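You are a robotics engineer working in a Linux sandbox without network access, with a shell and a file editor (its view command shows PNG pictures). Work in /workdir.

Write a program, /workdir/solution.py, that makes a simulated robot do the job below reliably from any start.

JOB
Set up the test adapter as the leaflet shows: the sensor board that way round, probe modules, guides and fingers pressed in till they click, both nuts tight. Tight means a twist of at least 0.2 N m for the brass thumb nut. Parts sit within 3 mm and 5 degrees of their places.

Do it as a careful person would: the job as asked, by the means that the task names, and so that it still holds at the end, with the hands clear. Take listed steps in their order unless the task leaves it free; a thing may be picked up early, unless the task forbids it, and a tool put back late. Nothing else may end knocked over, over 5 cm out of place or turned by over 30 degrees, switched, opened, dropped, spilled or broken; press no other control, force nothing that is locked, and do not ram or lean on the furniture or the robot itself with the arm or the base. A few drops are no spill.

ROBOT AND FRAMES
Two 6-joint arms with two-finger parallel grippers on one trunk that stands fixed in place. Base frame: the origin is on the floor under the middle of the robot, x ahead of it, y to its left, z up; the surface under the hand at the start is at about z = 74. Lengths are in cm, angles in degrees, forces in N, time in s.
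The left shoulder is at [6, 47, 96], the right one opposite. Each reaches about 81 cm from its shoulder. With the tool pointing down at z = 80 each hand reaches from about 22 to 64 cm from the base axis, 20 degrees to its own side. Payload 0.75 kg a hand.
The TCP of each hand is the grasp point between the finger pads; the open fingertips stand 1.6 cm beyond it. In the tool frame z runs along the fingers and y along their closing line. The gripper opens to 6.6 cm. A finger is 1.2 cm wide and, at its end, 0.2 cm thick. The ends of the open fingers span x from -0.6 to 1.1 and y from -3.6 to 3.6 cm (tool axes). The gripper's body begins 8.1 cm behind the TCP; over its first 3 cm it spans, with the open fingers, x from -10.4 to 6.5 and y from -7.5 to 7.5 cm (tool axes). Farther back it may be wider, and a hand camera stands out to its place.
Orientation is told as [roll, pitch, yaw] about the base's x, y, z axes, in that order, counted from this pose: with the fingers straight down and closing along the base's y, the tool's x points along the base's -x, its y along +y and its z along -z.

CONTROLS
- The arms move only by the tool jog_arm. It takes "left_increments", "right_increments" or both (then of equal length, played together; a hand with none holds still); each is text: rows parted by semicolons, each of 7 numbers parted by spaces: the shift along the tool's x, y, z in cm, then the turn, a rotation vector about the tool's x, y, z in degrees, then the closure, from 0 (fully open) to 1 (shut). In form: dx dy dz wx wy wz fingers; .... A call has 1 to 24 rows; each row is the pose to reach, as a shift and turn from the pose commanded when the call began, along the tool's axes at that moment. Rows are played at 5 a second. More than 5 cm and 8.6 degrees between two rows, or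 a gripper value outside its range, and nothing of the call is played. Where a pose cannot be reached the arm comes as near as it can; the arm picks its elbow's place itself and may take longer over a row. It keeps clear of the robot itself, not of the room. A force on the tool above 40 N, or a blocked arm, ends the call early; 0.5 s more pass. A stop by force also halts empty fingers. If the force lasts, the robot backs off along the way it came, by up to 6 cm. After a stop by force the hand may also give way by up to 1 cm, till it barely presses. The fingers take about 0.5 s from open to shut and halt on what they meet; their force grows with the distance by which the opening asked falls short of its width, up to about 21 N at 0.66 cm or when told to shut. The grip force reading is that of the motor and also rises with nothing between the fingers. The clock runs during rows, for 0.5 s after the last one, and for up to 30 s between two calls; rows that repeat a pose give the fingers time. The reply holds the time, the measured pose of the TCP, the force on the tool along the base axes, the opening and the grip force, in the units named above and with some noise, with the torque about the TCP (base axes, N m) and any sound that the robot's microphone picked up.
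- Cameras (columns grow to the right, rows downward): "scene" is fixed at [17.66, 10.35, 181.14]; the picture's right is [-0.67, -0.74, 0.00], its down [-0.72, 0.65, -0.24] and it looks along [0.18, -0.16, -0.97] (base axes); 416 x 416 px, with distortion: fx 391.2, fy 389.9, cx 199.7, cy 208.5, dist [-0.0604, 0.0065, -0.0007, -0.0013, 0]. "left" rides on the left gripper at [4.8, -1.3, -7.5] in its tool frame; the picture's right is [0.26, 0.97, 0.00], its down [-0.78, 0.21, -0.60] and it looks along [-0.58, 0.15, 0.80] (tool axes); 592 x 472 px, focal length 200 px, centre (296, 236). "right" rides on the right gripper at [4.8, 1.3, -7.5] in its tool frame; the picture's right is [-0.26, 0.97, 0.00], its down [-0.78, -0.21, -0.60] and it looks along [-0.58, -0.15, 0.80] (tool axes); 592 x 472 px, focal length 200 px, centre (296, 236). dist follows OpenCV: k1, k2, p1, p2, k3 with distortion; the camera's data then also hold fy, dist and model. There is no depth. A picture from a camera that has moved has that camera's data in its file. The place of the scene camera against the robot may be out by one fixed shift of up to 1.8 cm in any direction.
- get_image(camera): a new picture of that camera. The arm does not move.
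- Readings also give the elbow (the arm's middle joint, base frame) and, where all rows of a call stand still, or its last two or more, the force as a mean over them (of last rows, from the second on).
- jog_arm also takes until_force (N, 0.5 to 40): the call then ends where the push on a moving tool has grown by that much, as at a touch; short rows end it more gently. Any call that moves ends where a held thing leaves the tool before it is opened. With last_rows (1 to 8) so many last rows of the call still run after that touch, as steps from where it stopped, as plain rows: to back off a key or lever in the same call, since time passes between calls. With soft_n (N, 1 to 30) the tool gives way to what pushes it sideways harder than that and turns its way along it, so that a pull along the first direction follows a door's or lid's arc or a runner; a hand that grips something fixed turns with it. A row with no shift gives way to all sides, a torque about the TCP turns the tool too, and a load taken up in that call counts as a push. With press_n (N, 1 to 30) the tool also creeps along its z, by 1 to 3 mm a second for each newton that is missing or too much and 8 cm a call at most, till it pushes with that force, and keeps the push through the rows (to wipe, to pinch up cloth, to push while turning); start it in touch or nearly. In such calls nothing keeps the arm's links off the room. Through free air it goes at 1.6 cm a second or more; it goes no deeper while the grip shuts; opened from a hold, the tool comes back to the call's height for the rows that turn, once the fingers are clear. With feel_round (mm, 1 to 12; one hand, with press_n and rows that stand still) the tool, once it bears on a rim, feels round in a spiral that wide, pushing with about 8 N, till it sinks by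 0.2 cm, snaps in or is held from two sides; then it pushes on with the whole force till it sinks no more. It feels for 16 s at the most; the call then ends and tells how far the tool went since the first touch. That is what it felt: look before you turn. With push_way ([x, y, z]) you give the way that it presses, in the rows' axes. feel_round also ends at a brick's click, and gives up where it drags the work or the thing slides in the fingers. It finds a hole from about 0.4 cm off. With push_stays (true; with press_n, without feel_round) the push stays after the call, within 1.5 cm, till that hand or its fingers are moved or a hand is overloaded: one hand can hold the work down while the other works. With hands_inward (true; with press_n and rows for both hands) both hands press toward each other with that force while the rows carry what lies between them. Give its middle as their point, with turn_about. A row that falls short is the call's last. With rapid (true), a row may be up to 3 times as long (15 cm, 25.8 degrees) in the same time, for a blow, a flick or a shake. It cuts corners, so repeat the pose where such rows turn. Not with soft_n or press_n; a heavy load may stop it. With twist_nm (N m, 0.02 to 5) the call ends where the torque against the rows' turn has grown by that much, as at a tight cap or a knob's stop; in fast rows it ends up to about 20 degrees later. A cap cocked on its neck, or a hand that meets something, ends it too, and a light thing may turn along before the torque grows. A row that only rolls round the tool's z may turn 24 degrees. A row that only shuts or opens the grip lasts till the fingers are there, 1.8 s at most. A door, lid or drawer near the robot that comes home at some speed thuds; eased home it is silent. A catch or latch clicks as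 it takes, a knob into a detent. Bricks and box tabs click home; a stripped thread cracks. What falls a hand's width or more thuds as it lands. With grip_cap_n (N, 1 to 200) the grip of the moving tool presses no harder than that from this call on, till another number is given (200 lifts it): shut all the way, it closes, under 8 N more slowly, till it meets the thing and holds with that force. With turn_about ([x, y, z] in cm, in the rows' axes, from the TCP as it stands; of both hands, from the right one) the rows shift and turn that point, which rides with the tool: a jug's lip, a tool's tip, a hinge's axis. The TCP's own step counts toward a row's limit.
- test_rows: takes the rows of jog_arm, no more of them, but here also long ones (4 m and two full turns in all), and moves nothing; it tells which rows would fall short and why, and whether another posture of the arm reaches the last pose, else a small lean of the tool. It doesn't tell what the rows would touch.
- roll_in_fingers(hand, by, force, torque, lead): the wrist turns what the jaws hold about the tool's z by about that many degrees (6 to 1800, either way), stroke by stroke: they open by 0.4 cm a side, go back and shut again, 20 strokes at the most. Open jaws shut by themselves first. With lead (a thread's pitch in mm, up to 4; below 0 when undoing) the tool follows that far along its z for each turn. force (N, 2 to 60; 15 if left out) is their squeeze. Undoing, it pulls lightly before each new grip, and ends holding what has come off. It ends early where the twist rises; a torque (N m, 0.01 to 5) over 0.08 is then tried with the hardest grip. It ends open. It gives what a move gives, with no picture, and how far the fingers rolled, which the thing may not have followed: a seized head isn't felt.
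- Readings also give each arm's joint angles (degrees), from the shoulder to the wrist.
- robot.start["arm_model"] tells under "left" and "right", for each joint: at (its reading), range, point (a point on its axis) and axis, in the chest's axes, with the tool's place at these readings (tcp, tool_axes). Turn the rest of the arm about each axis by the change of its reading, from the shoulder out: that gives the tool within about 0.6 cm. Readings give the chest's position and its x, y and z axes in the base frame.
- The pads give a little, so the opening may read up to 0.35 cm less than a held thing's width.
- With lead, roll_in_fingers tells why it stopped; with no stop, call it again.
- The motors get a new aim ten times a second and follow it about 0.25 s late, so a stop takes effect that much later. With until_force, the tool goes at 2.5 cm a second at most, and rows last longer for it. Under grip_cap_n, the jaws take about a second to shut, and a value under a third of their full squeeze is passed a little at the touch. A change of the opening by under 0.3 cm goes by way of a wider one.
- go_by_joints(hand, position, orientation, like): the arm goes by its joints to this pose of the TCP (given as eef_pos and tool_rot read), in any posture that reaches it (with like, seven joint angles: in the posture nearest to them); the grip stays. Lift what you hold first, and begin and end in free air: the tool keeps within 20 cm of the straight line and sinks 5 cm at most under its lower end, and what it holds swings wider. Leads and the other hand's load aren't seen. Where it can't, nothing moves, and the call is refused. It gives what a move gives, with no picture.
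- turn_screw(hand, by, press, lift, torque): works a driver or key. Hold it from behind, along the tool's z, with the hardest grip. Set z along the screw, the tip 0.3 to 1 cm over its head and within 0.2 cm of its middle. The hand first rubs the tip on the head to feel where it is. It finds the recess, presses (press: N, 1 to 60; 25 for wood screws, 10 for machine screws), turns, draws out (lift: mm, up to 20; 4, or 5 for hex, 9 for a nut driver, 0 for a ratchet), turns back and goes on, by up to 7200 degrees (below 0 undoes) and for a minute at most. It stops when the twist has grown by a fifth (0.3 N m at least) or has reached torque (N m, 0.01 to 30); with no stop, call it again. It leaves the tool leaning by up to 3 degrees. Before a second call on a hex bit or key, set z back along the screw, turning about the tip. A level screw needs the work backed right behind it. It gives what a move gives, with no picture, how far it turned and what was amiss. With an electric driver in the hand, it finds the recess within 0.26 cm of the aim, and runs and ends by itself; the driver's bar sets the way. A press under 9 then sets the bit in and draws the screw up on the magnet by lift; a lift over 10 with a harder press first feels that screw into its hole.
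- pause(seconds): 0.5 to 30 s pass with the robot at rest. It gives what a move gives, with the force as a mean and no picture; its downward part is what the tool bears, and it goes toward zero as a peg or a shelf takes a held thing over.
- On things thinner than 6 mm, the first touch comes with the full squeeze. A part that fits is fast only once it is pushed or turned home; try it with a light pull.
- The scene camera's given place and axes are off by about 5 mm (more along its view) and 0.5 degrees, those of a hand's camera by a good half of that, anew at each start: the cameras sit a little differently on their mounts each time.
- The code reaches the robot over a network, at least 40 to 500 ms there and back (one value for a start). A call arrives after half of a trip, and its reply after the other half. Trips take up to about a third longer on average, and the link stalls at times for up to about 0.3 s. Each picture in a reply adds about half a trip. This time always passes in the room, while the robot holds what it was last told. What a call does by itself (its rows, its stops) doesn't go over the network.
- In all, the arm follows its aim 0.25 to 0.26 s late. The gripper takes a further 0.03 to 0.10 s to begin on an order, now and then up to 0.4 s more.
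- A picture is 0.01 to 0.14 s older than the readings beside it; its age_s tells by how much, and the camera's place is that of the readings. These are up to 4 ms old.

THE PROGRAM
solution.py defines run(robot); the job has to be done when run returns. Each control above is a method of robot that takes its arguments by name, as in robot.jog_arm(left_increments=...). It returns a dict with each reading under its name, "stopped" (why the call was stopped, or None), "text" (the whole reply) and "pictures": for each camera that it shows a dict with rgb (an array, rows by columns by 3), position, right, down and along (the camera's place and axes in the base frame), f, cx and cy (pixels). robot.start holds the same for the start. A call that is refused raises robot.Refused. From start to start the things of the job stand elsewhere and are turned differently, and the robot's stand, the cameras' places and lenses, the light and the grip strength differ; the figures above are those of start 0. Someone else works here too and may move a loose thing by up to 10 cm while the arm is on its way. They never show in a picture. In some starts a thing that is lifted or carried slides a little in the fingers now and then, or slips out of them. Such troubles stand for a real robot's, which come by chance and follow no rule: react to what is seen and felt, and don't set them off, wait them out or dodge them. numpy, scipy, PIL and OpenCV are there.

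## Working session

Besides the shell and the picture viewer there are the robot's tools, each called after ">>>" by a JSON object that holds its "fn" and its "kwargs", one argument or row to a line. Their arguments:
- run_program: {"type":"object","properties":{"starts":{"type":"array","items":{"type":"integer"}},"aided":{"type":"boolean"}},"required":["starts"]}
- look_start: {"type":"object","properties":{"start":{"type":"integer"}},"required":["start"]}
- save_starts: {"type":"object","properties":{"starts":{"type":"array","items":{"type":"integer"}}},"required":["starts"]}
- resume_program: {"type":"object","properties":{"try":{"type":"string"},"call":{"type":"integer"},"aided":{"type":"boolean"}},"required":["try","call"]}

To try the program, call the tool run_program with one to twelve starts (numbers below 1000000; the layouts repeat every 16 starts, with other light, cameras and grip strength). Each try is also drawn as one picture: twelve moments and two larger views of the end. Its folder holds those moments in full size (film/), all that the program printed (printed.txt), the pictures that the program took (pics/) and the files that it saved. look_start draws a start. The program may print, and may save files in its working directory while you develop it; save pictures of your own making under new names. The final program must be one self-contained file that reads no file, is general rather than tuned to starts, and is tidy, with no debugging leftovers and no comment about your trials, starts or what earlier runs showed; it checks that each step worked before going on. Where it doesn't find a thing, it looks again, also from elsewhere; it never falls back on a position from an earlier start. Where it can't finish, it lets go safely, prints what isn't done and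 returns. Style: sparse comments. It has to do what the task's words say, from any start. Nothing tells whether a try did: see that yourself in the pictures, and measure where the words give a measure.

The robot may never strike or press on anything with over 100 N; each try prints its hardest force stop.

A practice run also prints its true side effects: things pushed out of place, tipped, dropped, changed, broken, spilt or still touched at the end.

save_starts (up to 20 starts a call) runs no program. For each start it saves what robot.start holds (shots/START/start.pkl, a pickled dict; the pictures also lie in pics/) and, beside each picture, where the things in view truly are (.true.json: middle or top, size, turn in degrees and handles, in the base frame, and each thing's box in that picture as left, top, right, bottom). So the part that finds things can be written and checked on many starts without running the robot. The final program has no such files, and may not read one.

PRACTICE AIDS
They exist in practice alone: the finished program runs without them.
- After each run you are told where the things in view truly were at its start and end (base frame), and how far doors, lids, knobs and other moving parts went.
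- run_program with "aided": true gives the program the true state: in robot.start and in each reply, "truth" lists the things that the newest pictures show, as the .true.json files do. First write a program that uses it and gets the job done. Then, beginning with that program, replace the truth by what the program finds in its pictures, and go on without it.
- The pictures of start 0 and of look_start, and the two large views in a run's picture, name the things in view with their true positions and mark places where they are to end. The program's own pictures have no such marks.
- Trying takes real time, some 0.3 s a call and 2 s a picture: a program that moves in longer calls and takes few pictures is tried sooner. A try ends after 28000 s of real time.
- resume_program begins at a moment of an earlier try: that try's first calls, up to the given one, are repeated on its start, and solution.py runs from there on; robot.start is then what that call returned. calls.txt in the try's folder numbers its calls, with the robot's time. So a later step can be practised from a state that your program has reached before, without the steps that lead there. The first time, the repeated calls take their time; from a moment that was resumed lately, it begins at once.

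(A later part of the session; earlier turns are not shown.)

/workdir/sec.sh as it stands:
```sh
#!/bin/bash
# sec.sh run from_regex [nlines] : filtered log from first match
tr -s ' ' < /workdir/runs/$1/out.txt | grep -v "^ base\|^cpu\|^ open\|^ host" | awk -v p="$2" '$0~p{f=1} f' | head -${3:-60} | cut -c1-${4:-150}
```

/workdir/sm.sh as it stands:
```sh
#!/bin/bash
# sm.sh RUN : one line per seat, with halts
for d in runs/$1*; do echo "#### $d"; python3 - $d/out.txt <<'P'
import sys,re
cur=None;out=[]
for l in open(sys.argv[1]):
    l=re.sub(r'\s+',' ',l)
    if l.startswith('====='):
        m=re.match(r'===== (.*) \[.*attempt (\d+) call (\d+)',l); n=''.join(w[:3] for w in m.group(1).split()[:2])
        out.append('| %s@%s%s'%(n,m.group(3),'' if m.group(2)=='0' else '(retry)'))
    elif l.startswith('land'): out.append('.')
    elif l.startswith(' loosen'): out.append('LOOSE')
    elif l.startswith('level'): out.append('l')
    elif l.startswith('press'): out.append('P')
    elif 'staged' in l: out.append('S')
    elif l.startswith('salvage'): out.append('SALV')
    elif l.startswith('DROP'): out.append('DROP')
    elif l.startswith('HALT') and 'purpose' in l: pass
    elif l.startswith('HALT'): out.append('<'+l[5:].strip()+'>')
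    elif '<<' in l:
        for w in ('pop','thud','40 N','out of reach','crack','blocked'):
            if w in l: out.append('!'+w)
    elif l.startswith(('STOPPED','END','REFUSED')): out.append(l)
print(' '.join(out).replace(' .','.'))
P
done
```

>>> {"fn": "run_program", "kwargs": {
  "starts": [430,431,432,433,434,435,436,437,438,439,440,441],
  "aided": true
}}

```text
start 430: the program ran to its end; ended at 673 s after 357 calls; force stops 0; side effects: none; picture: runs/062_start430/film.png
truly, at the start (base frame, cm): white board carrier middle [42.8, 18.9, 75.8], turned -66.0 degrees; green sensor board middle [50.9, 22.4, 76.0], turned -66.0 degrees; brown bridge bar middle [58.1, 25.6, 75.7], turned -66.0 degrees; short black sleeve middle [44.1, -1.3, 74.9], turned -95.0 degrees; tall silver sleeve middle [42.6, -5.0, 75.5], turned -103.0 degrees; short black sleeve middle [49.2, -13.0, 74.9], turned -84.0 degrees; tall silver sleeve middle [47.2, -18.5, 75.5], turned -58.0 degrees; red probe module middle [36.0, -28.7, 76.1], turned -58.0 degrees; blue probe module middle [41.1, -36.8, 76.1], turned -58.0 degrees; yellow probe module middle [40.9, -25.6, 76.1], turned -58.0 degrees; yellow probe module middle [43.4, -29.6, 76.1], turned -58.0 degrees; red probe module middle [38.5, -32.7, 76.1], turned -58.0 degrees; blue probe module middle [43.6, -40.8, 76.1], turned -58.0 degrees; black board guide middle [46.0, -33.7, 75.7], turned -58.0 degrees; brass thumb nut middle [63.3, -38.0, 74.7], turned -109.0 degrees; black board guide middle [48.5, -37.8, 75.7], turned -58.0 degrees
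truly, at the end (base frame, cm): white board carrier middle [58.5, -4.2, 78.6], turned -90.0 degrees; green sensor board middle [58.5, -4.2, 79.6], turned -90.0 degrees; brown bridge bar middle [58.5, -4.2, 82.3], turned -90.0 degrees; red probe module middle [35.9, -28.6, 76.1], turned -58.0 degrees; blue probe module middle [41.0, -36.8, 76.1], turned -58.0 degrees; yellow probe module middle [40.8, -25.6, 76.1], turned -58.0 degrees; yellow probe module middle [43.4, -29.6, 76.1], turned -58.0 degrees; red probe module middle [38.4, -32.7, 76.1], turned -58.0 degrees; blue probe module middle [43.5, -40.9, 76.1], turned -58.0 degrees; brass thumb nut middle [63.3, -38.0, 74.7], turned -109.0 degrees; brass thumb nut middle [69.6, -35.8, 74.7], turned -128.0 degrees; white pressure finger middle [63.6, -19.4, 77.1], turned -82.0 degrees; white pressure finger middle [64.2, -23.9, 77.1], turned -82.0 degrees; orange pressure finger middle [64.8, -28.3, 77.8], turned -82.0 degrees; deep black tote middle [21.0, -86.9, 95.9], turned -90.0 degrees; parts holder middle [42.2, -33.2, 74.6], turned -58.0 degrees
sensor board: the sensor board is not where it was

start 431: the program ran to its end; ended at 1317 s after 677 calls; force stops 0; side effects: none; picture: runs/062_start431/film.png
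truly, at the start (base frame, cm): white board carrier middle [40.6, 30.3, 75.8], turned -127.0 degrees; green sensor board middle [47.7, 25.1, 76.0], turned -127.0 degrees; brown bridge bar middle [54.0, 20.3, 75.7], turned -127.0 degrees; short black sleeve middle [42.7, -1.6, 74.9], turned -112.0 degrees; tall silver sleeve middle [41.9, 4.4, 75.5], turned -59.0 degrees; short black sleeve middle [46.6, -5.8, 74.9], turned -118.0 degrees; tall silver sleeve middle [50.9, -3.2, 75.5], turned -83.0 degrees; red probe module middle [47.2, -19.3, 76.1], turned -122.0 degrees; blue probe module middle [42.2, -27.4, 76.1], turned -122.0 degrees; yellow probe module middle [52.2, -22.3, 76.1], turned -122.0 degrees; yellow probe module middle [49.6, -26.4, 76.1], turned -122.0 degrees; red probe module middle [44.7, -23.3, 76.1], turned -122.0 degrees; blue probe module middle [39.7, -31.5, 76.1], turned -122.0 degrees; black board guide middle [47.1, -30.5, 75.7], turned -122.0 degrees; brass thumb nut middle [67.0, -40.6, 74.7], turned -102.0 degrees; black board guide middle [44.6, -34.6, 75.7], turned -122.0 degrees
truly, at the end (base frame, cm): white board carrier middle [58.5, -4.2, 78.6], turned -90.0 degrees; green sensor board middle [47.7, 25.1, 76.0], turned -127.0 degrees; brown bridge bar middle [54.0, 20.3, 75.7], turned -127.0 degrees; tall silver sleeve middle [41.9, 4.4, 75.5], turned -59.0 degrees; tall silver sleeve middle [50.9, -3.2, 75.5], turned -83.0 degrees; red probe module middle [47.4, -19.4, 76.1], turned -123.0 degrees; blue probe module middle [42.2, -27.4, 76.1], turned -122.0 degrees; yellow probe module middle [52.3, -22.5, 76.1], turned -123.0 degrees; yellow probe module middle [49.7, -26.6, 76.1], turned -123.0 degrees; red probe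 module middle [44.8, -23.4, 76.1], turned -122.0 degrees; blue probe module middle [40.8, -29.4, 75.9], turned 120.0 degrees; black board guide middle [45.5, 30.7, 75.1], turned -127.0 degrees; brass thumb nut middle [67.0, -40.6, 74.7], turned -102.0 degrees; black board guide middle [58.4, -11.0, 79.3], turned -89.0 degrees; brass thumb nut middle [53.1, -45.4, 74.7], turned -68.0 degrees; white pressure finger middle [63.6, -20.5, 77.1], turned -102.0 degrees
carrier: the carrier has left the fingers
carrier: stopped in row 1 (left hand): the held thing left the tool
carrier: dropped on purpose
guide: the guide has turned too far in the fingers
guide: stopped in row 20 (left hand): the held thing left the tool
guide: the guide is nowhere to be seen
guide: the guide is nowhere to be seen
guide: the grip on the guide went wrong
guide: the guide is not where it was
guide: the guide is nowhere to be seen
STOPPED the guide could not be fitted

start 432: the program ran to its end; ended at 669 s after 333 calls; force stops 0; side effects: none; picture: runs/062_start432/film.png
truly, at the start (base frame, cm): white board carrier middle [38.7, 26.1, 75.8], turned -106.0 degrees; green sensor board middle [47.1, 23.7, 76.0], turned -106.0 degrees; brown bridge bar middle [54.7, 21.5, 75.7], turned -106.0 degrees; short black sleeve middle [43.7, -11.7, 74.9], turned -129.0 degrees; tall silver sleeve middle [43.5, -0.1, 75.5], turned -101.0 degrees; short black sleeve middle [50.0, 2.5, 74.9], turned -61.0 degrees; tall silver sleeve middle [39.8, -7.6, 75.5], turned -73.0 degrees; red probe module middle [46.1, -18.8, 76.1], turned -107.0 degrees; blue probe module middle [43.3, -28.0, 76.1], turned -107.0 degrees; yellow probe module middle [51.6, -20.5, 76.1],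 turned -107.0 degrees; yellow probe module middle [50.3, -25.1, 76.1], turned -107.0 degrees; red probe module middle [44.7, -23.4, 76.1], turned -107.0 degrees; blue probe module middle [41.9, -32.6, 76.1], turned -107.0 degrees; black board guide middle [48.9, -29.7, 75.7], turned -107.0 degrees; brass thumb nut middle [62.6, -40.3, 74.7], turned -94.0 degrees; black board guide middle [47.5, -34.3, 75.7], turned -107.0 degrees
truly, at the end (base frame, cm): white board carrier middle [58.5, -4.2, 78.6], turned -90.0 degrees; green sensor board middle [58.4, -4.2, 79.6], turned -90.0 degrees; brown bridge bar middle [58.5, -4.2, 82.3], turned -90.0 degrees; red probe module middle [46.1, -18.8, 76.1], turned -106.0 degrees; blue probe module middle [43.3, -28.0, 76.1], turned -107.0 degrees; yellow probe module middle [51.6, -20.4, 76.1], turned -107.0 degrees; yellow probe module middle [50.3, -25.0, 76.1], turned -106.0 degrees; red probe module middle [44.7, -23.4, 76.1], turned -107.0 degrees; blue probe module middle [42.0, -32.6, 76.1], turned -106.0 degrees; brass thumb nut middle [62.6, -40.3, 74.7], turned -94.0 degrees; brass thumb nut middle [70.1, -35.4, 74.7], turned -105.0 degrees; white pressure finger middle [64.0, -22.1, 77.1], turned -105.0 degrees; white pressure finger middle [62.8, -26.5, 77.1], turned -105.0 degrees; orange pressure finger middle [61.7, -30.8, 77.8], turned -105.0 degrees; deep black tote middle [21.0, -86.9, 95.9], turned -90.0 degrees
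short sleeve: the short sleeve is not where it was
sensor board: the sensor board is not where it was

start 433: the program ran to its end; ended at 672 s after 314 calls; force stops 0; side effects: none; picture: runs/062_start433/film.png
truly, at the start (base frame, cm): white board carrier middle [42.4, 26.4, 75.8], turned -72.0 degrees; green sensor board middle [50.8, 29.2, 76.0], turned -72.0 degrees; brown bridge bar middle [58.3, 31.7, 75.7], turned -72.0 degrees; short black sleeve middle [43.1, -0.3, 74.9], turned -94.0 degrees; tall silver sleeve middle [44.1, 4.3, 75.5], turned -103.0 degrees; short black sleeve middle [49.7, -2.2, 74.9], turned -84.0 degrees; tall silver sleeve middle [43.5, -12.8, 75.5], turned -51.0 degrees; red probe module middle [48.3, -26.5, 76.1], turned -124.0 degrees; blue probe module middle [42.9, -34.4, 76.1], turned -124.0 degrees; yellow probe module middle [53.1, -29.7, 76.1], turned -124.0 degrees; yellow probe module middle [50.4, -33.7, 76.1], turned -124.0 degrees; red probe module middle [45.6, -30.4, 76.1], turned -124.0 degrees; blue probe module middle [40.2, -38.4, 76.1], turned -124.0 degrees; black board guide middle [47.7, -37.7, 75.7], turned -124.0 degrees; brass thumb nut middle [64.0, -37.1, 74.7], turned -87.0 degrees; black board guide middle [44.9, -41.6, 75.7], turned -124.0 degrees
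truly, at the end (base frame, cm): white board carrier middle [58.2, -4.0, 83.6], turned 88.0 degrees; green sensor board middle [50.8, 29.2, 76.0], turned -72.0 degrees; brown bridge bar middle [58.3, 31.7, 75.7], turned -72.0 degrees; short black sleeve middle [58.5, 5.3, 77.1], turned -94.0 degrees; tall silver sleeve middle [44.1, 4.3, 75.5], turned -103.0 degrees; short black sleeve middle [58.4, -13.7, 77.1], turned -108.0 degrees; tall silver sleeve middle [43.5, -12.8, 75.5], turned -51.0 degrees; red probe module middle [48.3, -26.5, 76.1], turned -124.0 degrees; blue probe module middle [42.9, -34.4, 76.1], turned -124.0 degrees; yellow probe module middle [53.1, -29.7, 76.1], turned -124.0 degrees; yellow probe module middle [50.4, -33.7, 76.1], turned -124.0 degrees; red probe module middle [45.6, -30.4, 76.1], turned -124.0 degrees; blue probe module middle [40.2, -38.4, 76.1], turned -124.0 degrees; black board guide middle [47.7, -37.7, 75.7], turned -124.0 degrees; brass thumb nut middle [64.0, -37.1, 74.7], turned -87.0 degrees; black board guide middle [44.9, -41.6, 75.7], turned -124.0 degrees
short sleeve: the short sleeve is not where it was
carrier: dropped on purpose
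carrier: the carrier does not sit right
carrier: dropped on purpose
carrier: the carrier is not on its seat
carrier: no grip gets at the carrier
carrier: no grip gets at the carrier
carrier: no grip gets at the carrier
STOPPED the carrier could not be fitted

start 434: the program ran to its end; ended at 513 s after 212 calls; force stops 0; side effects: none; picture: runs/062_start434/film.png
truly, at the start (base frame, cm): white board carrier middle [39.7, 23.4, 75.8], turned -61.0 degrees; green sensor board middle [47.4, 27.7, 76.0], turned -61.0 degrees; brown bridge bar middle [54.3, 31.6, 75.7], turned -61.0 degrees; short black sleeve middle [49.9, -11.7, 74.9], turned -71.0 degrees; tall silver sleeve middle [40.1, -2.9, 75.5], turned -79.0 degrees; short black sleeve middle [45.7, 6.2, 74.9], turned -89.0 degrees; tall silver sleeve middle [57.3, -20.6, 75.5], turned -90.0 degrees; red probe module middle [39.8, -21.6, 76.1], turned -111.0 degrees; blue probe module middle [36.4, -30.6, 76.1], turned -111.0 degrees; yellow probe module middle [45.2, -23.6, 76.1], turned -111.0 degrees; yellow probe module middle [43.5, -28.1, 76.1], turned -111.0 degrees; red probe module middle [38.1, -26.1, 76.1], turned -111.0 degrees; blue probe module middle [34.7, -35.0, 76.1], turned -111.0 degrees; black board guide middle [41.9, -32.6, 75.7], turned -111.0 degrees; brass thumb nut middle [55.5, -31.5, 74.7], turned -77.0 degrees; black board guide middle [40.2, -37.1, 75.7], turned -111.0 degrees
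truly, at the end (base frame, cm): white board carrier middle [58.6, -4.0, 83.6], turned 90.0 degrees; green sensor board middle [47.4, 27.7, 76.0], turned -61.0 degrees; brown bridge bar middle [54.3, 31.6, 75.7], turned -61.0 degrees; short black sleeve middle [58.5, -13.7, 77.1], turned -83.0 degrees; tall silver sleeve middle [40.1, -2.9, 75.5], turned -79.0 degrees; tall silver sleeve middle [57.3, -20.6, 75.5], turned -90.0 degrees; red probe module middle [39.8, -21.6, 76.1], turned -111.0 degrees; blue probe module middle [36.4, -30.6, 76.1], turned -111.0 degrees; yellow probe module middle [45.2, -23.6, 76.1], turned -111.0 degrees; yellow probe module middle [43.5, -28.1, 76.1], turned -111.0 degrees; red probe module middle [38.1, -26.1, 76.1], turned -111.0 degrees; blue probe module middle [34.7, -35.0, 76.1], turned -111.0 degrees; black board guide middle [41.9, -32.6, 75.7], turned -111.0 degrees; brass thumb nut middle [55.5, -31.5, 74.7], turned -77.0 degrees; black board guide middle [40.2, -37.1, 75.7], turned -111.0 degrees; brass thumb nut middle [61.9, -36.3, 74.7], turned -72.0 degrees
carrier: dropped on purpose
carrier: the carrier is not on its seat
carrier: no grip gets at the carrier
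carrier: no grip gets at the carrier
carrier: no grip gets at the carrier
carrier: no grip gets at the carrier
carrier: no grip gets at the carrier
STOPPED the carrier could not be fitted

start 435: the program ran to its end; ended at 740 s after 395 calls; force stops 0; side effects: none; picture: runs/062_start435/film.png
truly, at the start (base frame, cm): white board carrier middle [47.9, 32.5, 75.8], turned -107.0 degrees; green sensor board middle [56.3, 29.9, 76.0], turned -107.0 degrees; brown bridge bar middle [63.9, 27.6, 75.7], turned -107.0 degrees; short black sleeve middle [42.8, -10.3, 74.9], turned -90.0 degrees; tall silver sleeve middle [50.6, -0.1, 75.5], turned -89.0 degrees; short black sleeve middle [44.1, -3.5, 74.9], turned -127.0 degrees; tall silver sleeve middle [39.4, -6.0, 75.5], turned -61.0 degrees; red probe module middle [45.5, -27.3, 76.1], turned -94.0 degrees; blue probe module middle [44.8, -36.9, 76.1], turned -94.0 degrees; yellow probe module middle [51.2, -27.7, 76.1], turned -94.0 degrees; yellow probe module middle [50.9, -32.5, 76.1], turned -94.0 degrees; red probe module middle [45.1, -32.1, 76.1], turned -94.0 degrees; blue probe module middle [44.4, -41.6, 76.1], turned -94.0 degrees; black board guide middle [50.6, -37.3, 75.7], turned -94.0 degrees; brass thumb nut middle [70.6, -35.9, 74.7], turned -65.0 degrees; black board guide middle [50.2, -42.0, 75.7], turned -94.0 degrees
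truly, at the end (base frame, cm): white board carrier middle [58.4, -4.3, 78.6], turned -90.0 degrees; green sensor board middle [58.4, -4.3, 79.6], turned -90.0 degrees; brown bridge bar middle [58.5, -4.3, 82.3], turned -90.0 degrees; tall silver sleeve middle [58.5, 5.3, 80.3], turned -89.0 degrees; short black sleeve middle [58.5, 5.2, 77.1], turned -115.0 degrees; red probe module middle [45.4, -27.3, 76.1], turned -94.0 degrees; blue probe module middle [44.7, -36.8, 76.1], turned -94.0 degrees; yellow probe module middle [51.2, -27.7, 76.1], turned -94.0 degrees; yellow probe module middle [50.8, -32.5, 76.1], turned -94.0 degrees; red probe module middle [45.1, -32.0, 76.1], turned -94.0 degrees; blue probe module middle [44.3, -41.6, 76.1], turned -94.0 degrees; black board guide middle [58.5, 2.6, 79.3], turned -91.0 degrees; brass thumb nut middle [70.6, -35.9, 74.7], turned -65.0 degrees; brass thumb nut middle [59.9, -43.0, 74.7], turned -65.0 degrees; white pressure finger middle [64.7, -21.7, 77.1], turned -79.0 degrees; white pressure finger middle [65.5, -26.1, 77.1], turned -79.0 degrees
carrier: dropped on purpose
sensor board: dropped on purpose
sensor board: the sensor board has turned too far in the fingers
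bar: dropped on purpose

start 436: the program ran to its end; ended at 811 s after 400 calls; force stops 0; side effects: none; picture: runs/062_start436/film.png
truly, at the start (base frame, cm): white board carrier middle [50.4, 26.3, 75.8], turned -98.0 degrees; green sensor board middle [59.1, 25.2, 76.0], turned -98.0 degrees; brown bridge bar middle [66.9, 24.1, 75.7], turned -98.0 degrees; short black sleeve middle [46.4, 4.3, 74.9], turned -74.0 degrees; tall silver sleeve middle [57.6, 12.0, 75.5], turned -126.0 degrees; short black sleeve middle [50.5, -8.8, 74.9], turned -120.0 degrees; tall silver sleeve middle [43.8, -13.9, 75.5], turned -85.0 degrees; red probe module middle [41.9, -20.2, 76.1], turned -118.0 degrees; blue probe module middle [37.3, -28.7, 76.1], turned -118.0 degrees; yellow probe module middle [47.0, -23.0, 76.1], turned -118.0 degrees; yellow probe module middle [44.7, -27.2, 76.1], turned -118.0 degrees; red probe module middle [39.6, -24.4, 76.1], turned -118.0 degrees; blue probe module middle [35.1, -32.9, 76.1], turned -118.0 degrees; black board guide middle [42.4, -31.4, 75.7], turned -118.0 degrees; brass thumb nut middle [58.3, -29.0, 74.7], turned -77.0 degrees; black board guide middle [40.2, -35.6, 75.7], turned -118.0 degrees
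truly, at the end (base frame, cm): white board carrier middle [58.5, -4.2, 78.6], turned -90.0 degrees; green sensor board middle [58.5, -4.2, 79.6], turned -90.0 degrees; brown bridge bar middle [58.5, -4.2, 82.3], turned -90.0 degrees; red probe module middle [42.0, -20.3, 76.1], turned -118.0 degrees; blue probe module middle [37.5, -28.9, 76.1], turned -118.0 degrees; yellow probe module middle [47.1, -23.0, 76.1], turned -118.0 degrees; yellow probe module middle [44.9, -27.3, 76.1], turned -118.0 degrees; red probe module middle [39.7, -24.6, 76.1], turned -118.0 degrees; blue probe module middle [35.3, -33.1, 76.1], turned -118.0 degrees; brass thumb nut middle [58.3, -29.0, 74.7], turned -77.0 degrees; black board guide middle [58.5, -11.1, 79.3], turned 89.0 degrees; brass thumb nut middle [63.2, -47.7, 74.7], turned -111.0 degrees; white pressure finger middle [66.1, -25.1, 77.1], turned -98.0 degrees; white pressure finger middle [65.5, -29.5, 77.1], turned -98.0 degrees; orange pressure finger middle [64.9, -34.0, 77.8], turned -98.0 degrees; deep black tote middle [21.0, -86.9, 95.9], turned -90.0 degrees
carrier: dropped on purpose
sensor board: dropped on purpose
sensor board: dropped on purpose
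bar: dropped on purpose
bar: dropped on purpose

start 437: the program ran to its end; ended at 1765 s after 1052 calls; force stops 0; side effects: none; picture: runs/062_start437/film.png
truly, at the start (base frame, cm): white board carrier middle [42.9, 24.2, 75.8], turned -97.0 degrees; green sensor board middle [51.7, 23.2, 76.0], turned -97.0 degrees; brown bridge bar middle [59.5, 22.2, 75.7], turned -97.0 degrees; short black sleeve middle [49.5, 0.9, 74.9], turned -66.0 degrees; tall silver sleeve middle [51.5, 9.3, 75.5], turned -123.0 degrees; short black sleeve middle [45.2, -0.1, 74.9], turned -88.0 degrees; tall silver sleeve middle [46.7, -12.9, 75.5], turned -58.0 degrees; red probe module middle [43.8, -21.7, 76.1], turned -119.0 degrees; blue probe module middle [39.1, -30.1, 76.1], turned -119.0 degrees; yellow probe module middle [48.9, -24.5, 76.1], turned -119.0 degrees; yellow probe module middle [46.5, -28.7, 76.1], turned -119.0 degrees; red probe module middle [41.5, -25.9, 76.1], turned -119.0 degrees; blue probe module middle [36.8, -34.2, 76.1], turned -119.0 degrees; black board guide middle [44.2, -32.9, 75.7], turned -119.0 degrees; brass thumb nut middle [67.5, -37.2, 74.7], turned -120.0 degrees; black board guide middle [41.9, -37.1, 75.7], turned -119.0 degrees
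truly, at the end (base frame, cm): white board carrier middle [58.5, -4.3, 78.2], turned -90.0 degrees; green sensor board middle [51.7, 23.2, 76.0], turned -97.0 degrees; brown bridge bar middle [59.5, 22.3, 75.7], turned -97.0 degrees; short black sleeve middle [58.6, 5.3, 77.1], turned -53.0 degrees; tall silver sleeve middle [51.5, 9.3, 75.5], turned -123.0 degrees; short black sleeve middle [58.5, -13.7, 77.1], turned -112.0 degrees; tall silver sleeve middle [46.7, -12.9, 75.5], turned -58.0 degrees; red probe module middle [43.8, -21.8, 76.1], turned -119.0 degrees; blue probe module middle [39.2, -30.3, 76.1], turned -118.0 degrees; yellow probe module middle [48.9, -24.6, 76.1], turned -118.0 degrees; yellow probe module middle [46.6, -28.8, 76.1], turned -118.0 degrees; red probe module middle [41.5, -26.1, 76.1], turned -119.0 degrees; blue probe module middle [36.9, -34.5, 76.1], turned -119.0 degrees; black board guide middle [44.3, -33.0, 75.7], turned -118.0 degrees; brass thumb nut middle [67.5, -37.2, 74.7], turned -120.0 degrees; black board guide middle [37.8, -15.3, 75.1], turned -60.0 degrees
carrier: dropped on purpose
carrier: the carrier is not on its seat
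guide: the guide does not go into its hole
guide: the guide does not go into its hole
guide: the guide does not go into its hole
guide: the guide does not go into its hole
guide: the guide does not go into its hole
guide: the guide does not go into its hole
guide: the guide does not go into its hole
STOPPED the guide could not be fitted

start 438: the program ran to its end; ended at 427 s after 170 calls; force stops 0; side effects: none; picture: runs/062_start438/film.png
truly, at the start (base frame, cm): white board carrier middle [54.4, 28.7, 75.8], turned -88.0 degrees; green sensor board middle [63.2, 29.1, 76.0], turned -88.0 degrees; brown bridge bar middle [71.1, 29.4, 75.7], turned -88.0 degrees; short black sleeve middle [43.3, 1.5, 74.9], turned -115.0 degrees; tall silver sleeve middle [48.4, 6.7, 75.5], turned -58.0 degrees; short black sleeve middle [50.4, -2.1, 74.9], turned -51.0 degrees; tall silver sleeve middle [39.5, -4.7, 75.5], turned -86.0 degrees; red probe module middle [44.0, -22.3, 76.1], turned -73.0 degrees; blue probe module middle [46.7, -31.5, 76.1], turned -73.0 degrees; yellow probe module middle [49.5, -20.6, 76.1], turned -73.0 degrees; yellow probe module middle [50.9, -25.2, 76.1], turned -73.0 degrees; red probe module middle [45.3, -26.9, 76.1], turned -73.0 degrees; blue probe module middle [48.1, -36.1, 76.1], turned -73.0 degrees; black board guide middle [52.3, -29.8, 75.7], turned -73.0 degrees; brass thumb nut middle [73.4, -33.7, 74.7], turned -104.0 degrees; black board guide middle [53.7, -34.4, 75.7], turned -73.0 degrees
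truly, at the end (base frame, cm): white board carrier middle [57.9, -4.3, 83.4], turned -86.0 degrees; green sensor board middle [63.2, 29.1, 76.0], turned -88.0 degrees; brown bridge bar middle [71.1, 29.4, 75.7], turned -88.0 degrees; short black sleeve middle [58.5, 5.3, 77.1], turned -103.0 degrees; tall silver sleeve middle [46.7, 6.8, 74.8], turned -92.0 degrees; tall silver sleeve middle [39.5, -4.7, 75.5], turned -86.0 degrees; red probe module middle [44.0, -22.3, 76.1], turned -73.0 degrees; blue probe module middle [46.7, -31.5, 76.1], turned -73.0 degrees; yellow probe module middle [49.5, -20.6, 76.1], turned -73.0 degrees; yellow probe module middle [50.9, -25.2, 76.1], turned -73.0 degrees; red probe module middle [45.3, -26.9, 76.1], turned -73.0 degrees; blue probe module middle [48.1, -36.1, 76.1], turned -73.0 degrees; black board guide middle [52.3, -29.8, 75.7], turned -73.0 degrees; brass thumb nut middle [73.4, -33.7, 74.7], turned -104.0 degrees; black board guide middle [53.7, -34.4, 75.7], turned -73.0 degrees; brass thumb nut middle [51.8, -48.3, 74.7], turned -86.0 degrees
carrier: dropped on purpose
carrier: dropped on purpose
carrier: the carrier is not on its seat
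carrier: no grip gets at the carrier
carrier: no grip gets at the carrier
carrier: no grip gets at the carrier
carrier: no grip gets at the carrier
STOPPED the carrier could not be fitted

start 439: the program ran to its end; ended at 699 s after 368 calls; force stops 0; side effects: none; picture: runs/062_start439/film.png
truly, at the start (base frame, cm): white board carrier middle [59.2, 24.3, 75.8], turned -57.0 degrees; green sensor board middle [66.6, 29.1, 76.0], turned -57.0 degrees; brown bridge bar middle [73.2, 33.5, 75.7], turned -57.0 degrees; short black sleeve middle [49.4, -11.5, 74.9], turned -115.0 degrees; tall silver sleeve middle [42.0, -9.0, 75.5], turned -129.0 degrees; short black sleeve middle [49.2, 5.7, 74.9], turned -91.0 degrees; tall silver sleeve middle [48.4, -18.0, 75.5], turned -55.0 degrees; red probe module middle [46.9, -23.5, 76.1], turned -127.0 degrees; blue probe module middle [41.2, -31.2, 76.1], turned -127.0 degrees; yellow probe module middle [51.6, -26.9, 76.1], turned -127.0 degrees; yellow probe module middle [48.7, -30.8, 76.1], turned -127.0 degrees; red probe module middle [44.1, -27.3, 76.1], turned -127.0 degrees; blue probe module middle [38.3, -35.0, 76.1], turned -127.0 degrees; black board guide middle [45.8, -34.6, 75.7], turned -127.0 degrees; brass thumb nut middle [58.8, -27.4, 74.7], turned -125.0 degrees; black board guide middle [43.0, -38.5, 75.7], turned -127.0 degrees
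truly, at the end (base frame, cm): white board carrier middle [58.5, -4.2, 78.6], turned -90.0 degrees; green sensor board middle [58.4, -4.1, 79.6], turned -90.0 degrees; brown bridge bar middle [58.5, -4.2, 82.3], turned -90.0 degrees; tall silver sleeve middle [58.5, 5.3, 80.3], turned -116.0 degrees; red probe module middle [46.9, -23.6, 76.1], turned -126.0 degrees; blue probe module middle [41.2, -31.3, 76.1], turned -126.0 degrees; yellow probe module middle [51.6, -27.0, 76.1], turned -126.0 degrees; yellow probe module middle [48.8, -30.9, 76.1], turned -126.0 degrees; red probe module middle [44.1, -27.5, 76.1], turned -126.0 degrees; blue probe module middle [38.4, -35.2, 76.1], turned -126.0 degrees; black board guide middle [58.5, 2.7, 79.3], turned -90.0 degrees; brass thumb nut middle [58.8, -27.4, 74.7], turned -125.0 degrees; brass thumb nut middle [50.5, -45.9, 74.7], turned -59.0 degrees; white pressure finger middle [66.4, -19.0, 77.1], turned -87.0 degrees; white pressure finger middle [66.6, -23.5, 77.1], turned -87.0 degrees; orange pressure finger middle [66.8, -28.0, 77.8], turned -87.0 degrees
sensor board: the sensor board is not where it was

start 440: the program ran to its end; ended at 655 s after 333 calls; force stops 0; side effects: none; picture: runs/062_start440/film.png
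truly, at the start (base frame, cm): white board carrier middle [45.9, 32.0, 75.8], turned -125.0 degrees; green sensor board middle [53.1, 26.9, 76.0], turned -125.0 degrees; brown bridge bar middle [59.6, 22.4, 75.7], turned -125.0 degrees; short black sleeve middle [44.8, -13.2, 74.9], turned -98.0 degrees; tall silver sleeve middle [42.3, -3.4, 75.5], turned -66.0 degrees; short black sleeve middle [51.9, -18.1, 74.9], turned -71.0 degrees; tall silver sleeve middle [46.8, -18.6, 75.5], turned -64.0 degrees; red probe module middle [43.2, -25.3, 76.1], turned -115.0 degrees; blue probe module middle [39.1, -34.0, 76.1], turned -115.0 degrees; yellow probe module middle [48.4, -27.7, 76.1], turned -115.0 degrees; yellow probe module middle [46.4, -32.1, 76.1], turned -115.0 degrees; red probe module middle [41.2, -29.6, 76.1], turned -115.0 degrees; blue probe module middle [37.1, -38.3, 76.1], turned -115.0 degrees; black board guide middle [44.4, -36.4, 75.7], turned -115.0 degrees; brass thumb nut middle [69.8, -42.1, 74.7], turned -65.0 degrees; black board guide middle [42.3, -40.8, 75.7], turned -115.0 degrees
truly, at the end (base frame, cm): white board carrier middle [58.5, -4.2, 78.6], turned -90.0 degrees; green sensor board middle [58.5, -4.3, 79.6], turned -90.0 degrees; brown bridge bar middle [58.5, -4.3, 82.3], turned 90.0 degrees; tall silver sleeve middle [58.5, 5.3, 80.3], turned -56.0 degrees; red probe module middle [43.2, -25.3, 76.1], turned -114.0 degrees; blue probe module middle [39.2, -34.0, 76.1], turned -114.0 degrees; yellow probe module middle [48.5, -27.7, 76.1], turned -115.0 degrees; yellow probe module middle [46.5, -32.1, 76.1], turned -115.0 degrees; red probe module middle [41.2, -29.7, 76.1], turned -115.0 degrees; blue probe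 module middle [37.2, -38.4, 76.1], turned -114.0 degrees; brass thumb nut middle [69.8, -42.1, 74.7], turned -65.0 degrees; brass thumb nut middle [54.5, -42.8, 74.7], turned -108.0 degrees; white pressure finger middle [64.2, -25.1, 77.1], turned -96.0 degrees; white pressure finger middle [63.8, -29.5, 77.1], turned -96.0 degrees; orange pressure finger middle [63.3, -34.0, 77.8], turned -96.0 degrees; deep black tote middle [21.0, -86.9, 95.9], turned -90.0 degrees
sensor board: the sensor board is not where it was

start 441: the program ran to its end; ended at 732 s after 389 calls; force stops 0; side effects: none; picture: runs/062_start441/film.png
truly, at the start (base frame, cm): white board carrier middle [49.2, 18.5, 75.8], turned -74.0 degrees; green sensor board middle [57.7, 20.8, 76.0], turned -74.0 degrees; brown bridge bar middle [65.3, 22.9, 75.7], turned -74.0 degrees; short black sleeve middle [45.5, -11.3, 74.9], turned -73.0 degrees; tall silver sleeve middle [51.2, 2.8, 75.5], turned -90.0 degrees; short black sleeve middle [46.0, 3.4, 74.9], turned -55.0 degrees; tall silver sleeve middle [56.6, -21.1, 75.5], turned -76.0 degrees; red probe module middle [42.8, -20.1, 76.1], turned -124.0 degrees; blue probe module middle [37.4, -28.0, 76.1], turned -124.0 degrees; yellow probe module middle [47.6, -23.4, 76.1], turned -124.0 degrees; yellow probe module middle [44.9, -27.4, 76.1], turned -124.0 degrees; red probe module middle [40.1, -24.1, 76.1], turned -124.0 degrees; blue probe module middle [34.7, -32.0, 76.1], turned -124.0 degrees; black board guide middle [42.2, -31.3, 75.7], turned -124.0 degrees; brass thumb nut middle [56.7, -30.8, 74.7], turned -78.0 degrees; black board guide middle [39.5, -35.3, 75.7], turned -124.0 degrees
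truly, at the end (base frame, cm): white board carrier middle [58.5, -4.3, 78.6], turned 90.0 degrees; green sensor board middle [58.5, -4.3, 79.6], turned -90.0 degrees; brown bridge bar middle [58.5, -4.2, 82.3], turned -90.0 degrees; tall silver sleeve middle [58.5, 5.3, 80.3], turned -82.0 degrees; tall silver sleeve middle [58.5, -13.7, 80.3], turned -80.0 degrees; red probe module middle [42.9, -20.3, 76.1], turned -123.0 degrees; blue probe module middle [37.7, -28.3, 76.1], turned -123.0 degrees; yellow probe module middle [47.8, -23.4, 76.1], turned -123.0 degrees; yellow probe module middle [45.2, -27.4, 76.1], turned -123.0 degrees; red probe module middle [40.3, -24.3, 76.1], turned -123.0 degrees; blue probe module middle [35.1, -32.3, 76.1], turned -123.0 degrees; black board guide middle [58.5, 2.6, 79.3], turned -89.0 degrees; brass thumb nut middle [56.7, -30.8, 74.7], turned -78.0 degrees; black board guide middle [58.5, -11.1, 79.3], turned 90.0 degrees; brass thumb nut middle [62.0, -46.5, 74.7], turned -67.0 degrees; white pressure finger middle [66.0, -24.8, 77.1], turned -102.0 degrees
carrier: dropped on purpose
sensor board: dropped on purpose
bar: the bar needs another grip
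bar: the bar is not where it was
bar: dropped on purpose
```

```bash
cd /workdir; ./sm.sh 062; grep -H "FLIP\|DROP" runs/062*/out.txt | cut -c6-120
```

```text
#### runs/062_start430
| shosle@26. | shosle@51.. | car@93. l | gui@129. | gui@155 S. | senboa@198 S <the sensor board is not where it was> | senboa@202(retry). | talsle@232. | talsle@263. | bar@291 S. l l l l END calls 357 
#### runs/062_start431
| shosle@47. | shosle@72.. | car@109 <the carrier has left the fingers> | car@118(retry) <stopped in row 1 (left hand): the held thing left the tool> | car@120(retry) DROP | car@140(retry). l | gui@179. | gui@206 S. <the guide has turned too far in the fingers> | gui@249(retry) <stopped in row 20 (left hand): the held thing left the tool> | gui@253(retry) <the guide is nowhere to be seen> | gui@327(retry) <the guide is nowhere to be seen> | gui@412(retry) S <the grip on the guide went wrong> | gui@500(retry) S <the guide is not where it was> | gui@589(retry) <the guide is nowhere to be seen> STOPPED the guide could not be fitted  END calls 677 
#### runs/062_start432
| shosle@27. | shosle@54 <the short sleeve is not where it was> | shosle@60(retry). | car@91. l | gui@124. | gui@151 S. | senboa@192 S <the sensor board is not where it was> | senboa@195(retry). | talsle@223. | talsle@251. | bar@279 S. l END calls 333 
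#### runs/062_start433
| shosle@71. | shosle@96 <the short sleeve is not where it was> | shosle@102(retry). | car@135 DROP | car@150(retry) P P P <the carrier does not sit right> | car@200(retry) DROP | car@216(retry) P P P <the carrier is not on its seat> | car@234(retry) <no grip gets at the carrier> | car@263(retry) <no grip gets at the carrier> | car@289(retry) <no grip gets at the carrier> STOPPED the carrier could not be fitted  END calls 314 
#### runs/062_start434
| shosle@30. | shosle@56. | car@84 DROP | car@101(retry) P P <the carrier is not on its seat> | car@122(retry) <no grip gets at the carrier> | car@130(retry) <no grip gets at the carrier> | car@167(retry) <no grip gets at the carrier> | car@184(retry) <no grip gets at the carrier> | car@204(retry) <no grip gets at the carrier> STOPPED the carrier could not be fitted  END calls 212 
#### runs/062_start435
| shosle@25. | shosle@56. | car@88 DROP | car@106(retry). l | gui@136. | gui@161 S. | senboa@199 DROP | senboa@215(retry) <the sensor board has turned too far in the fingers> | senboa@234(retry). | talsle@268. | talsle@297. | bar@325 S DROP | bar@339(retry) S. l END calls 395 
#### runs/062_start436
| shosle@48. | shosle@71. | car@97 DROP | car@113(retry). l | gui@147. !pop P | gui@192 S. | senboa@239 DROP | senboa@251(retry) DROP !thud | senboa@269(retry). | talsle@297. | talsle@321. | bar@349 S DROP | bar@361(retry) DROP | bar@380(retry) P END calls 400 
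#### runs/062_start437
| shosle@25. | shosle@48. | car@76 DROP | car@94(retry) <the carrier is not on its seat> | car@97(retry). l | gui@133.......... <the guide does not go into its hole> | gui@259(retry).......... <the guide does not go into its hole> | gui@386(retry).......... <the guide does not go into its hole> | gui@511(retry).......... <the guide does not go into its hole> | gui@645(retry).......... <the guide does not go into its hole> | gui@782(retry).......... <the guide does not go into its hole> | gui@917(retry).......... <the guide does not go into its hole> STOPPED the guide could not be fitted  END calls 1052 
#### runs/062_start438
| shosle@29. | shosle@56. | car@83 DROP | car@95(retry) DROP | car@114(retry) <the carrier is not on its seat> | car@117(retry) <no grip gets at the carrier> | car@125(retry) <no grip gets at the carrier> | car@142(retry) <no grip gets at the carrier> | car@147(retry) <no grip gets at the carrier> STOPPED the carrier could not be fitted  END calls 170 
#### runs/062_start439
| shosle@54. | shosle@81. | car@107. l | gui@138. | gui@169 S. | senboa@210 S <the sensor board is not where it was> | senboa@214(retry). | talsle@240. | talsle@264. | bar@290... l P P END calls 368 
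#### runs/062_start440
| shosle@28. | shosle@54. | car@87. l | gui@125. | gui@157 S. | senboa@200 S <the sensor board is not where it was> | senboa@203(retry). | talsle@229. | talsle@255. | bar@282 S. l END calls 333 
#### runs/062_start441
| shosle@29. | shosle@54. | car@84 DROP | car@99(retry) S. l | gui@153. | gui@182. | senboa@211 S DROP | senboa@227(retry) S. | talsle@276. | talsle@302. | bar@330 S <the bar needs another grip> | bar@335(retry) S <the bar is not where it was> | bar@340(retry) S DROP | bar@357(retry). l END calls 389 
062_start430/out.txt:FLIP test 4
062_start431/out.txt:DROP carrier at [40.44 31.12 82.59]
062_start432/out.txt:FLIP test 4
062_start433/out.txt:DROP carrier at [58.68 -4.95 87.  ]
062_start433/out.txt:DROP carrier at [58.56 -4.84 83.78]
062_start434/out.txt:DROP carrier at [58.94 -3.97 87.89]
062_start435/out.txt:DROP carrier at [48.   32.79 79.48]
062_start435/out.txt:DROP sensor board at [56.23 29.93 79.69]
062_start435/out.txt:DROP bar at [63.43 27.75 78.96]
062_start436/out.txt:DROP carrier at [49.64 24.89 83.76]
062_start436/out.txt:DROP sensor board at [57.99 17.46 86.  ]
062_start436/out.txt:DROP sensor board at [57.93 17.88 86.87]
062_start436/out.txt:DROP bar at [57.41 15.32 86.13]
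062_start436/out.txt:DROP bar at [58.16 -4.19 86.7 ]
062_start437/out.txt:DROP carrier at [56.57 -2.21 86.32]
062_start438/out.txt:DROP carrier at [55.98  1.31 86.55]
062_start438/out.txt:DROP carrier at [58.4  -4.16 86.69]
062_start439/out.txt:FLIP test 4
062_start440/out.txt:FLIP test 4
062_start441/out.txt:DROP carrier at [53.04  9.62 86.04]
062_start441/out.txt:DROP sensor board at [58.65 19.82 79.08]
062_start441/out.txt:DROP bar at [50.98  4.52 85.87]
```

```bash
cd /workdir; for s in 433 434 438; do echo "#### $s"; ./sec.sh 062_start$s "DROP" 200 190 | grep -v "hover\|lower\|push" | head -42; done
```

```text
#### 433
DROP carrier at [58.68 -4.95 87. ]
HALT dropped on purpose
===== carrier [0. 0. 1.8] attempt 1 call 150
examine ['0.36', '0.20', '0.20', '0.30', '0.31', '0.32', '0.32', '0.72', '0.74', '0.22', '0.24'] 152 tint 0.85 [-0.01 -0.03 4.92 -8.03 0. 0.22] [] #69
press right 1.09 30 19
go left [ 24. 56. 100.] floor 81.0 least 1.00 wanted 0.90 25
go right [ 58.98 -12.28 88.9 ] floor 81.0 least 1.00 wanted 0.90 23
examine ['0.19', '0.19', '0.29', '0.26', '0.33', '0.47', '0.47', '0.55', '0.56', '0.48', '0.43'] 149 tint 0.81 [-0.01 0.02 4.9 -6.01 0.24 0.36] [] #70
 touch [ 0.21 0.06 0.5 0.62 -0.66 0.21] [4.6, 4.4, 11.2]
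 bear 4 0 [ 0.02 -0. 0.01] [-8.1, -5.2, 6.1]
 bear 7 0 [ 0.05 0. -0.02] [8.0, 3.5, 14.4]
 bear 10 0 [ 0.05 0. -0.02] [-1.9, -0.4, 12.9]
examine ['0.21', '0.25', '0.31', '0.32', '0.30', '0.32', '0.32', '0.33', '0.53', '0.45', '0.44'] 132 tint 0.71 [ 0.07 0.1 5.33 -6.04 0.6 1.59] [] #71
press right 0.09 30 19
go right [ 59.28 -12.21 89. ] floor 0.0 least 1.00 wanted 0.90 3
examine ['0.18', '0.19', '0.24', '0.24', '0.29', '0.30', '0.30', '0.31', '0.47', '0.38', '0.39'] 122 tint 0.67 [ 0.04 0.12 5.37 -5.61 1.18 1.74] [] #72
 touch [-0.02 0.09 0.12 -0.16 0.01 0.02] [-0.1, 1.6, 3.3]
 bear 4 0 [ 0.05 0.02 -0.04] [-10.1, -6.6, 5.3]
 bear 7 0 [ 0.05 0.03 -0.06] [-7.8, -4.8, 8.2]
 bear 10 0 [ 0.04 0.02 -0.08] [-2.4, -1.4, 11.2]
examine ['0.21', '0.21', '0.31', '0.26', '0.31', '0.32', '0.33', '0.33', '0.48', '0.44', '0.39'] 120 tint 0.72 [ 0.04 0.13 5.44 -5.35 0.66 1.79] [] #73
press right 0.09 30 19
go right [ 59.28 -12.23 89.04] floor 0.0 least 1.00 wanted 0.90 3
examine ['0.17', '0.19', '0.25', '0.27', '0.31', '0.31', '0.32', '0.30', '0.45', '0.37', '0.36'] 122 tint 0.63 [-0.06 0.18 5.76 -2.92 -0.08 2.61] [] #74
 touch [-0.09 -0.04 0.12 0.19 0.11 0.31] [1.6, 1.7, 3.0]
 bear 4 0 [-0. -0.01 -0.04] [0.6, 0.0, 6.9]
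 bear 7 0 [ 0. -0.01 -0.05] [-2.2, -1.7, 9.9]
 bear 10 0 [ 0.04 -0.04 -0.08] [-6.2, -3.3, 12.2]
examine ['0.22', '0.21', '0.23', '0.27', '0.28', '0.32', '0.32', '0.31', '0.48', '0.47', '0.45'] 118 tint 0.73 [ 0.02 0.12 5.44 -5.44 1.48 1.8 ] [] #75
HALT the carrier does not sit right
===== carrier [0. 0. 1.8] attempt 2 call 200
plan carrier direct 0.94 ('right', 0, 27)
go right [ 58.83 -12.9 90.25] floor 81.0 least 1.00 wanted 0.90 11
sight carrier share 0.72 n 161 tint 0.79 [ 0.08 -0.03 -0.4 -3.65 3.6 -1.24] #76
grip 4.94 of 5.04 [-0.04 -0.01 -0.2 -0.3 0.18 0.22]
 held 0.32 0.63 n 118 [-0.15 -0.01 0.1 7.2 -4.22 -0.47] 4.96 #77
go right [ 58.39 -13.49 88.75] floor 0.0 least -0.40 wanted -0.48 10
DROP carrier at [58.56 -4.84 83.78]
HALT dropped on purpose
===== carrier [0. 0. 1.8] attempt 3 call 216
examine ['0.20', '0.30', '0.30', '0.31', '0.38', '0.44', '0.44', '0.41', '0.69', '0.42', '0.38'] 161 tint 0.75 [-0.22 0.03 5.05 -9.09 -3.18 -0.91] [] #78
press right 0.09 30 19
#### 434
DROP carrier at [58.94 -3.97 87.89]
HALT dropped on purpose
===== carrier [0. 0. 1.8] attempt 1 call 101
examine ['0.13', '0.31', '0.33', '0.33', '0.32', '0.37', '0.37', '0.67', '0.65', '0.25', '0.28'] 114 tint 0.78 [ 0.07 0.04 4.72 -7.22 0.39 0.19] [] #24
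press right 1.12 30 19
go left [ 24. 56. 100.] floor 81.0 least 1.00 wanted 0.90 25
go right [ 59.48 -11.28 88.57] floor 81.0 least 1.00 wanted 0.90 23
examine ['0.20', '0.21', '0.29', '0.26', '0.27', '0.42', '0.47', '0.48', '0.48', '0.40', '0.40'] 122 tint 0.65 [ 0.01 -0.07 4.73 -4.77 1.74 1.08] [] #25
 touch [ 0.25 0.07 0.95 0.52 -1.34 0.13] [12.2, 7.5, 6.2]
 bear 4 0 [ 0.02 -0.01 0.01] [-1.7, -2.6, 7.4]
 bear 7 0 [ 0.05 -0. -0.01] [-8.9, -5.2, 9.8]
 bear 10 0 [ 0.04 -0.01 -0.04] [0.0, -1.5, 12.8]
examine ['0.21', '0.23', '0.25', '0.29', '0.30', '0.33', '0.32', '0.32', '0.53', '0.36', '0.37'] 130 tint 0.75 [ 0.03 0.18 5.14 -7.04 2.12 0.95] [] #26
press right 0.19 30 23
go right [ 59.46 -11.17 88.95] floor 0.0 least 1.00 wanted 0.90 4
examine ['0.20', '0.19', '0.27', '0.25', '0.25', '0.29', '0.30', '0.31', '0.35', '0.34', '0.31'] 78 tint 0.64 [ 0.06 0.07 4.48 -4.46 0.44 0.07] [] #27
HALT the carrier is not on its seat
===== carrier [0. 0. 1.8] attempt 2 call 122
go right [ 53.43 -10. 89.56] floor 81.0 least 1.00 wanted 0.90 6
 cand carrier 0 [73.09 -5.05 74. ] yaw 153 score 0.67 share 0.53 n 15
 cand carrier 0 [72.43 0.05 75.2 ] yaw 11 score 0.65 share 0.72 n 53
 cand carrier 0 [ 65.77 -17.41 78.2 ] yaw 1 score 0.63 share 0.51 n 86
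 cand carrier 0 [ 68.21 -17.05 76.2 ] yaw 6 score 0.63 share 0.58 n 47
 cand carrier 0 [ 68.83 -16.39 75.2 ] yaw 9 score 0.62 share 0.69 n 73
 cand carrier 0 [62.87 -4.57 76.2 ] yaw 8 score 0.61 share 0.47 n 56
 cand carrier 0 [ 69.31 -17.29 74. ] yaw 15 score 0.61 share 0.61 n 40
 spot 1.37 (0, array([72.95, 0.58, 75.32])) #28 TRUE [58.6, -4.0, 83.6] y90 t11
go right [ 56.78 -12.44 94.41] floor 81.0 least 1.00 wanted 0.90 5
 cand carrier 0 [73.35 4.32 78.2 ] yaw 137 score 0.69 share 0.51 n 34
 cand carrier 0 [70.05 -2.88 76.2 ] yaw 173 score 1.03 share 0.74 n 101
 cand carrier 0 [70.23 -2.58 75.2 ] yaw 163 score 1.02 share 0.76 n 85
 cand carrier 0 [70.23 -2.58 75.2 ] yaw 163 score 1.02 share 0.76 n 85
 cand carrier 0 [72.09 -2.88 74. ] yaw 169 score 0.67 share 0.75 n 57
 spot 1.78 (0, array([71.39, -3. , 76.34])) #29 TRUE [58.6, -4.0, 83.6] y90 t11
plan carrier direct inf
HALT no grip gets at the carrier
===== carrier [0. 0. 1.8] attempt 3 call 130
go right [ 61.78 -10.76 90.45] floor 81.0 least 1.00 wanted 0.90 9
 cand carrier 0 [78.04 -1.36 74. ] yaw 154 score 0.74 share 0.00 n 0
 cand carrier 0 [61.78 5.18 76.2 ] yaw 24 score 0.73 share 0.40 n 41
 cand carrier 0 [62.02 9.74 74. ] yaw 29 score 0.71 share 0.34 n 30
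 cand carrier 0 [80.98 10.82 74. ] yaw 139 score 0.71 share 0.00 n 0
#### 438
DROP carrier at [55.98 1.31 86.55]
HALT dropped on purpose
===== carrier [0. 0. 1.8] attempt 1 call 95
go left [53.07 5.83 88.75] floor 81.0 least 1.00 wanted 0.90 13
 cand carrier 0 [46.14 1.27 74. ] yaw 173 score 1.22 share 0.75 n 101
 cand carrier 0 [46.14 2.05 75.2 ] yaw 170 score 1.21 share 0.71 n 136
 cand carrier 0 [50.94 0.67 76.2 ] yaw 140 score 0.67 share 0.10 n 24
 cand carrier 0 [63.96 0.97 76.2 ] yaw 96 score 0.66 share 0.29 n 44
 cand carrier 0 [ 50.4 -11.81 76.2 ] yaw 33 score 0.57 share 0.13 n 10
 cand carrier 0 [ 42.24 -11.51 74. ] yaw 145 score 0.55 share 0.06 n 6
 cand carrier 0 [41.52 13.69 74. ] yaw 52 score 0.54 share 0.14 n 4
 spot 1.98 (0, array([45.86, 1.51, 75.78])) #25 TRUE [46.1, 1.4, 75.2] y-97 t174
plan carrier direct 1.94 ('right', 0, 19)
go left [ 24. 56. 100.] floor 81.0 least 1.00 wanted 0.90 24
go right [45.01 -6.84 80.33] floor 81.0 least 1.00 wanted 0.90 23
sight carrier share 0.72 n 182 tint 0.99 [ 0.02 0.16 -0.06 -0.46 -0.27 -0.13] #26
grip 4.92 of 5.04 [ 0.08 -0. -0.11 0.22 -0.39 -0.03]
 held 0.72 0.72 n 121 [-0.02 0.01 -0.07 0.13 0.12 -0.1 ] 4.92 #27
go right [ 58.41 -12.35 88.61] floor 83.5 least 1.05 wanted 1.00 10
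DROP carrier at [58.4 -4.16 86.69]
HALT dropped on purpose
===== carrier [0. 0. 1.8] attempt 2 call 114
examine ['0.18', '0.18', '0.29', '0.28', '0.29', '0.37', '0.45', '0.45', '0.46', '0.23', '0.25'] 99 tint 0.71 [-0.4 0.09 4.62 0.16 -3.61 0.62] [] #28
HALT the carrier is not on its seat
===== carrier [0. 0. 1.8] attempt 3 call 117
go right [55.22 -8.46 88.71] floor 81.0 least 1.00 wanted 0.90 10
 cand carrier 0 [69.78 1.61 75.2 ] yaw 3 score 0.67 share 0.61 n 70
 cand carrier 0 [ 71.28 -17.65 75.2 ] yaw 30 score 0.65 share 0.83 n 49
 cand carrier 0 [56.04 -5.17 76.2 ] yaw 178 score 0.65 share 0.51 n 102
 cand carrier 0 [71.46 3.53 74. ] yaw 164 score 0.64 share 0.61 n 49
 cand carrier 0 [ 72.66 -16.93 74. ] yaw 29 score 0.63 share 0.66 n 31
 cand carrier 0 [ 71.37 -14.47 78.2 ] yaw 2 score 0.63 share 0.55 n 64
 cand carrier 0 [64.62 1.79 76.2 ] yaw 97 score 0.61 share 0.25 n 36
 spot 1.49 (0, array([ 72.13, -17.71, 76.17])) #29 TRUE [57.9, -4.3, 83.4] y-86 t169
go right [ 62.72 -23.16 92.52] floor 81.0 least 1.00 wanted 0.90 9
 cand carrier 0 [ 73.88 -17.83 74. ] yaw 8 score 0.61 share 0.75 n 53
 cand carrier 0 [ 72.56 -17.35 75.2 ] yaw 10 score 0.96 share 0.75 n 62
 cand carrier 0 [ 72.56 -17.35 75.2 ] yaw 10 score 0.96 share 0.75 n 62
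 cand carrier 0 [ 71.96 -17.05 76.2 ] yaw 8 score 0.59 share 0.68 n 66
 cand carrier 0 [ 74.06 -16.63 78.2 ] yaw 24 score 0.94 share 0.71 n 66
 spot 1.71 (0, array([ 74.76, -16.92, 76.14])) #30 TRUE [57.9, -4.3, 83.4] y-86 t169
plan carrier direct inf
```

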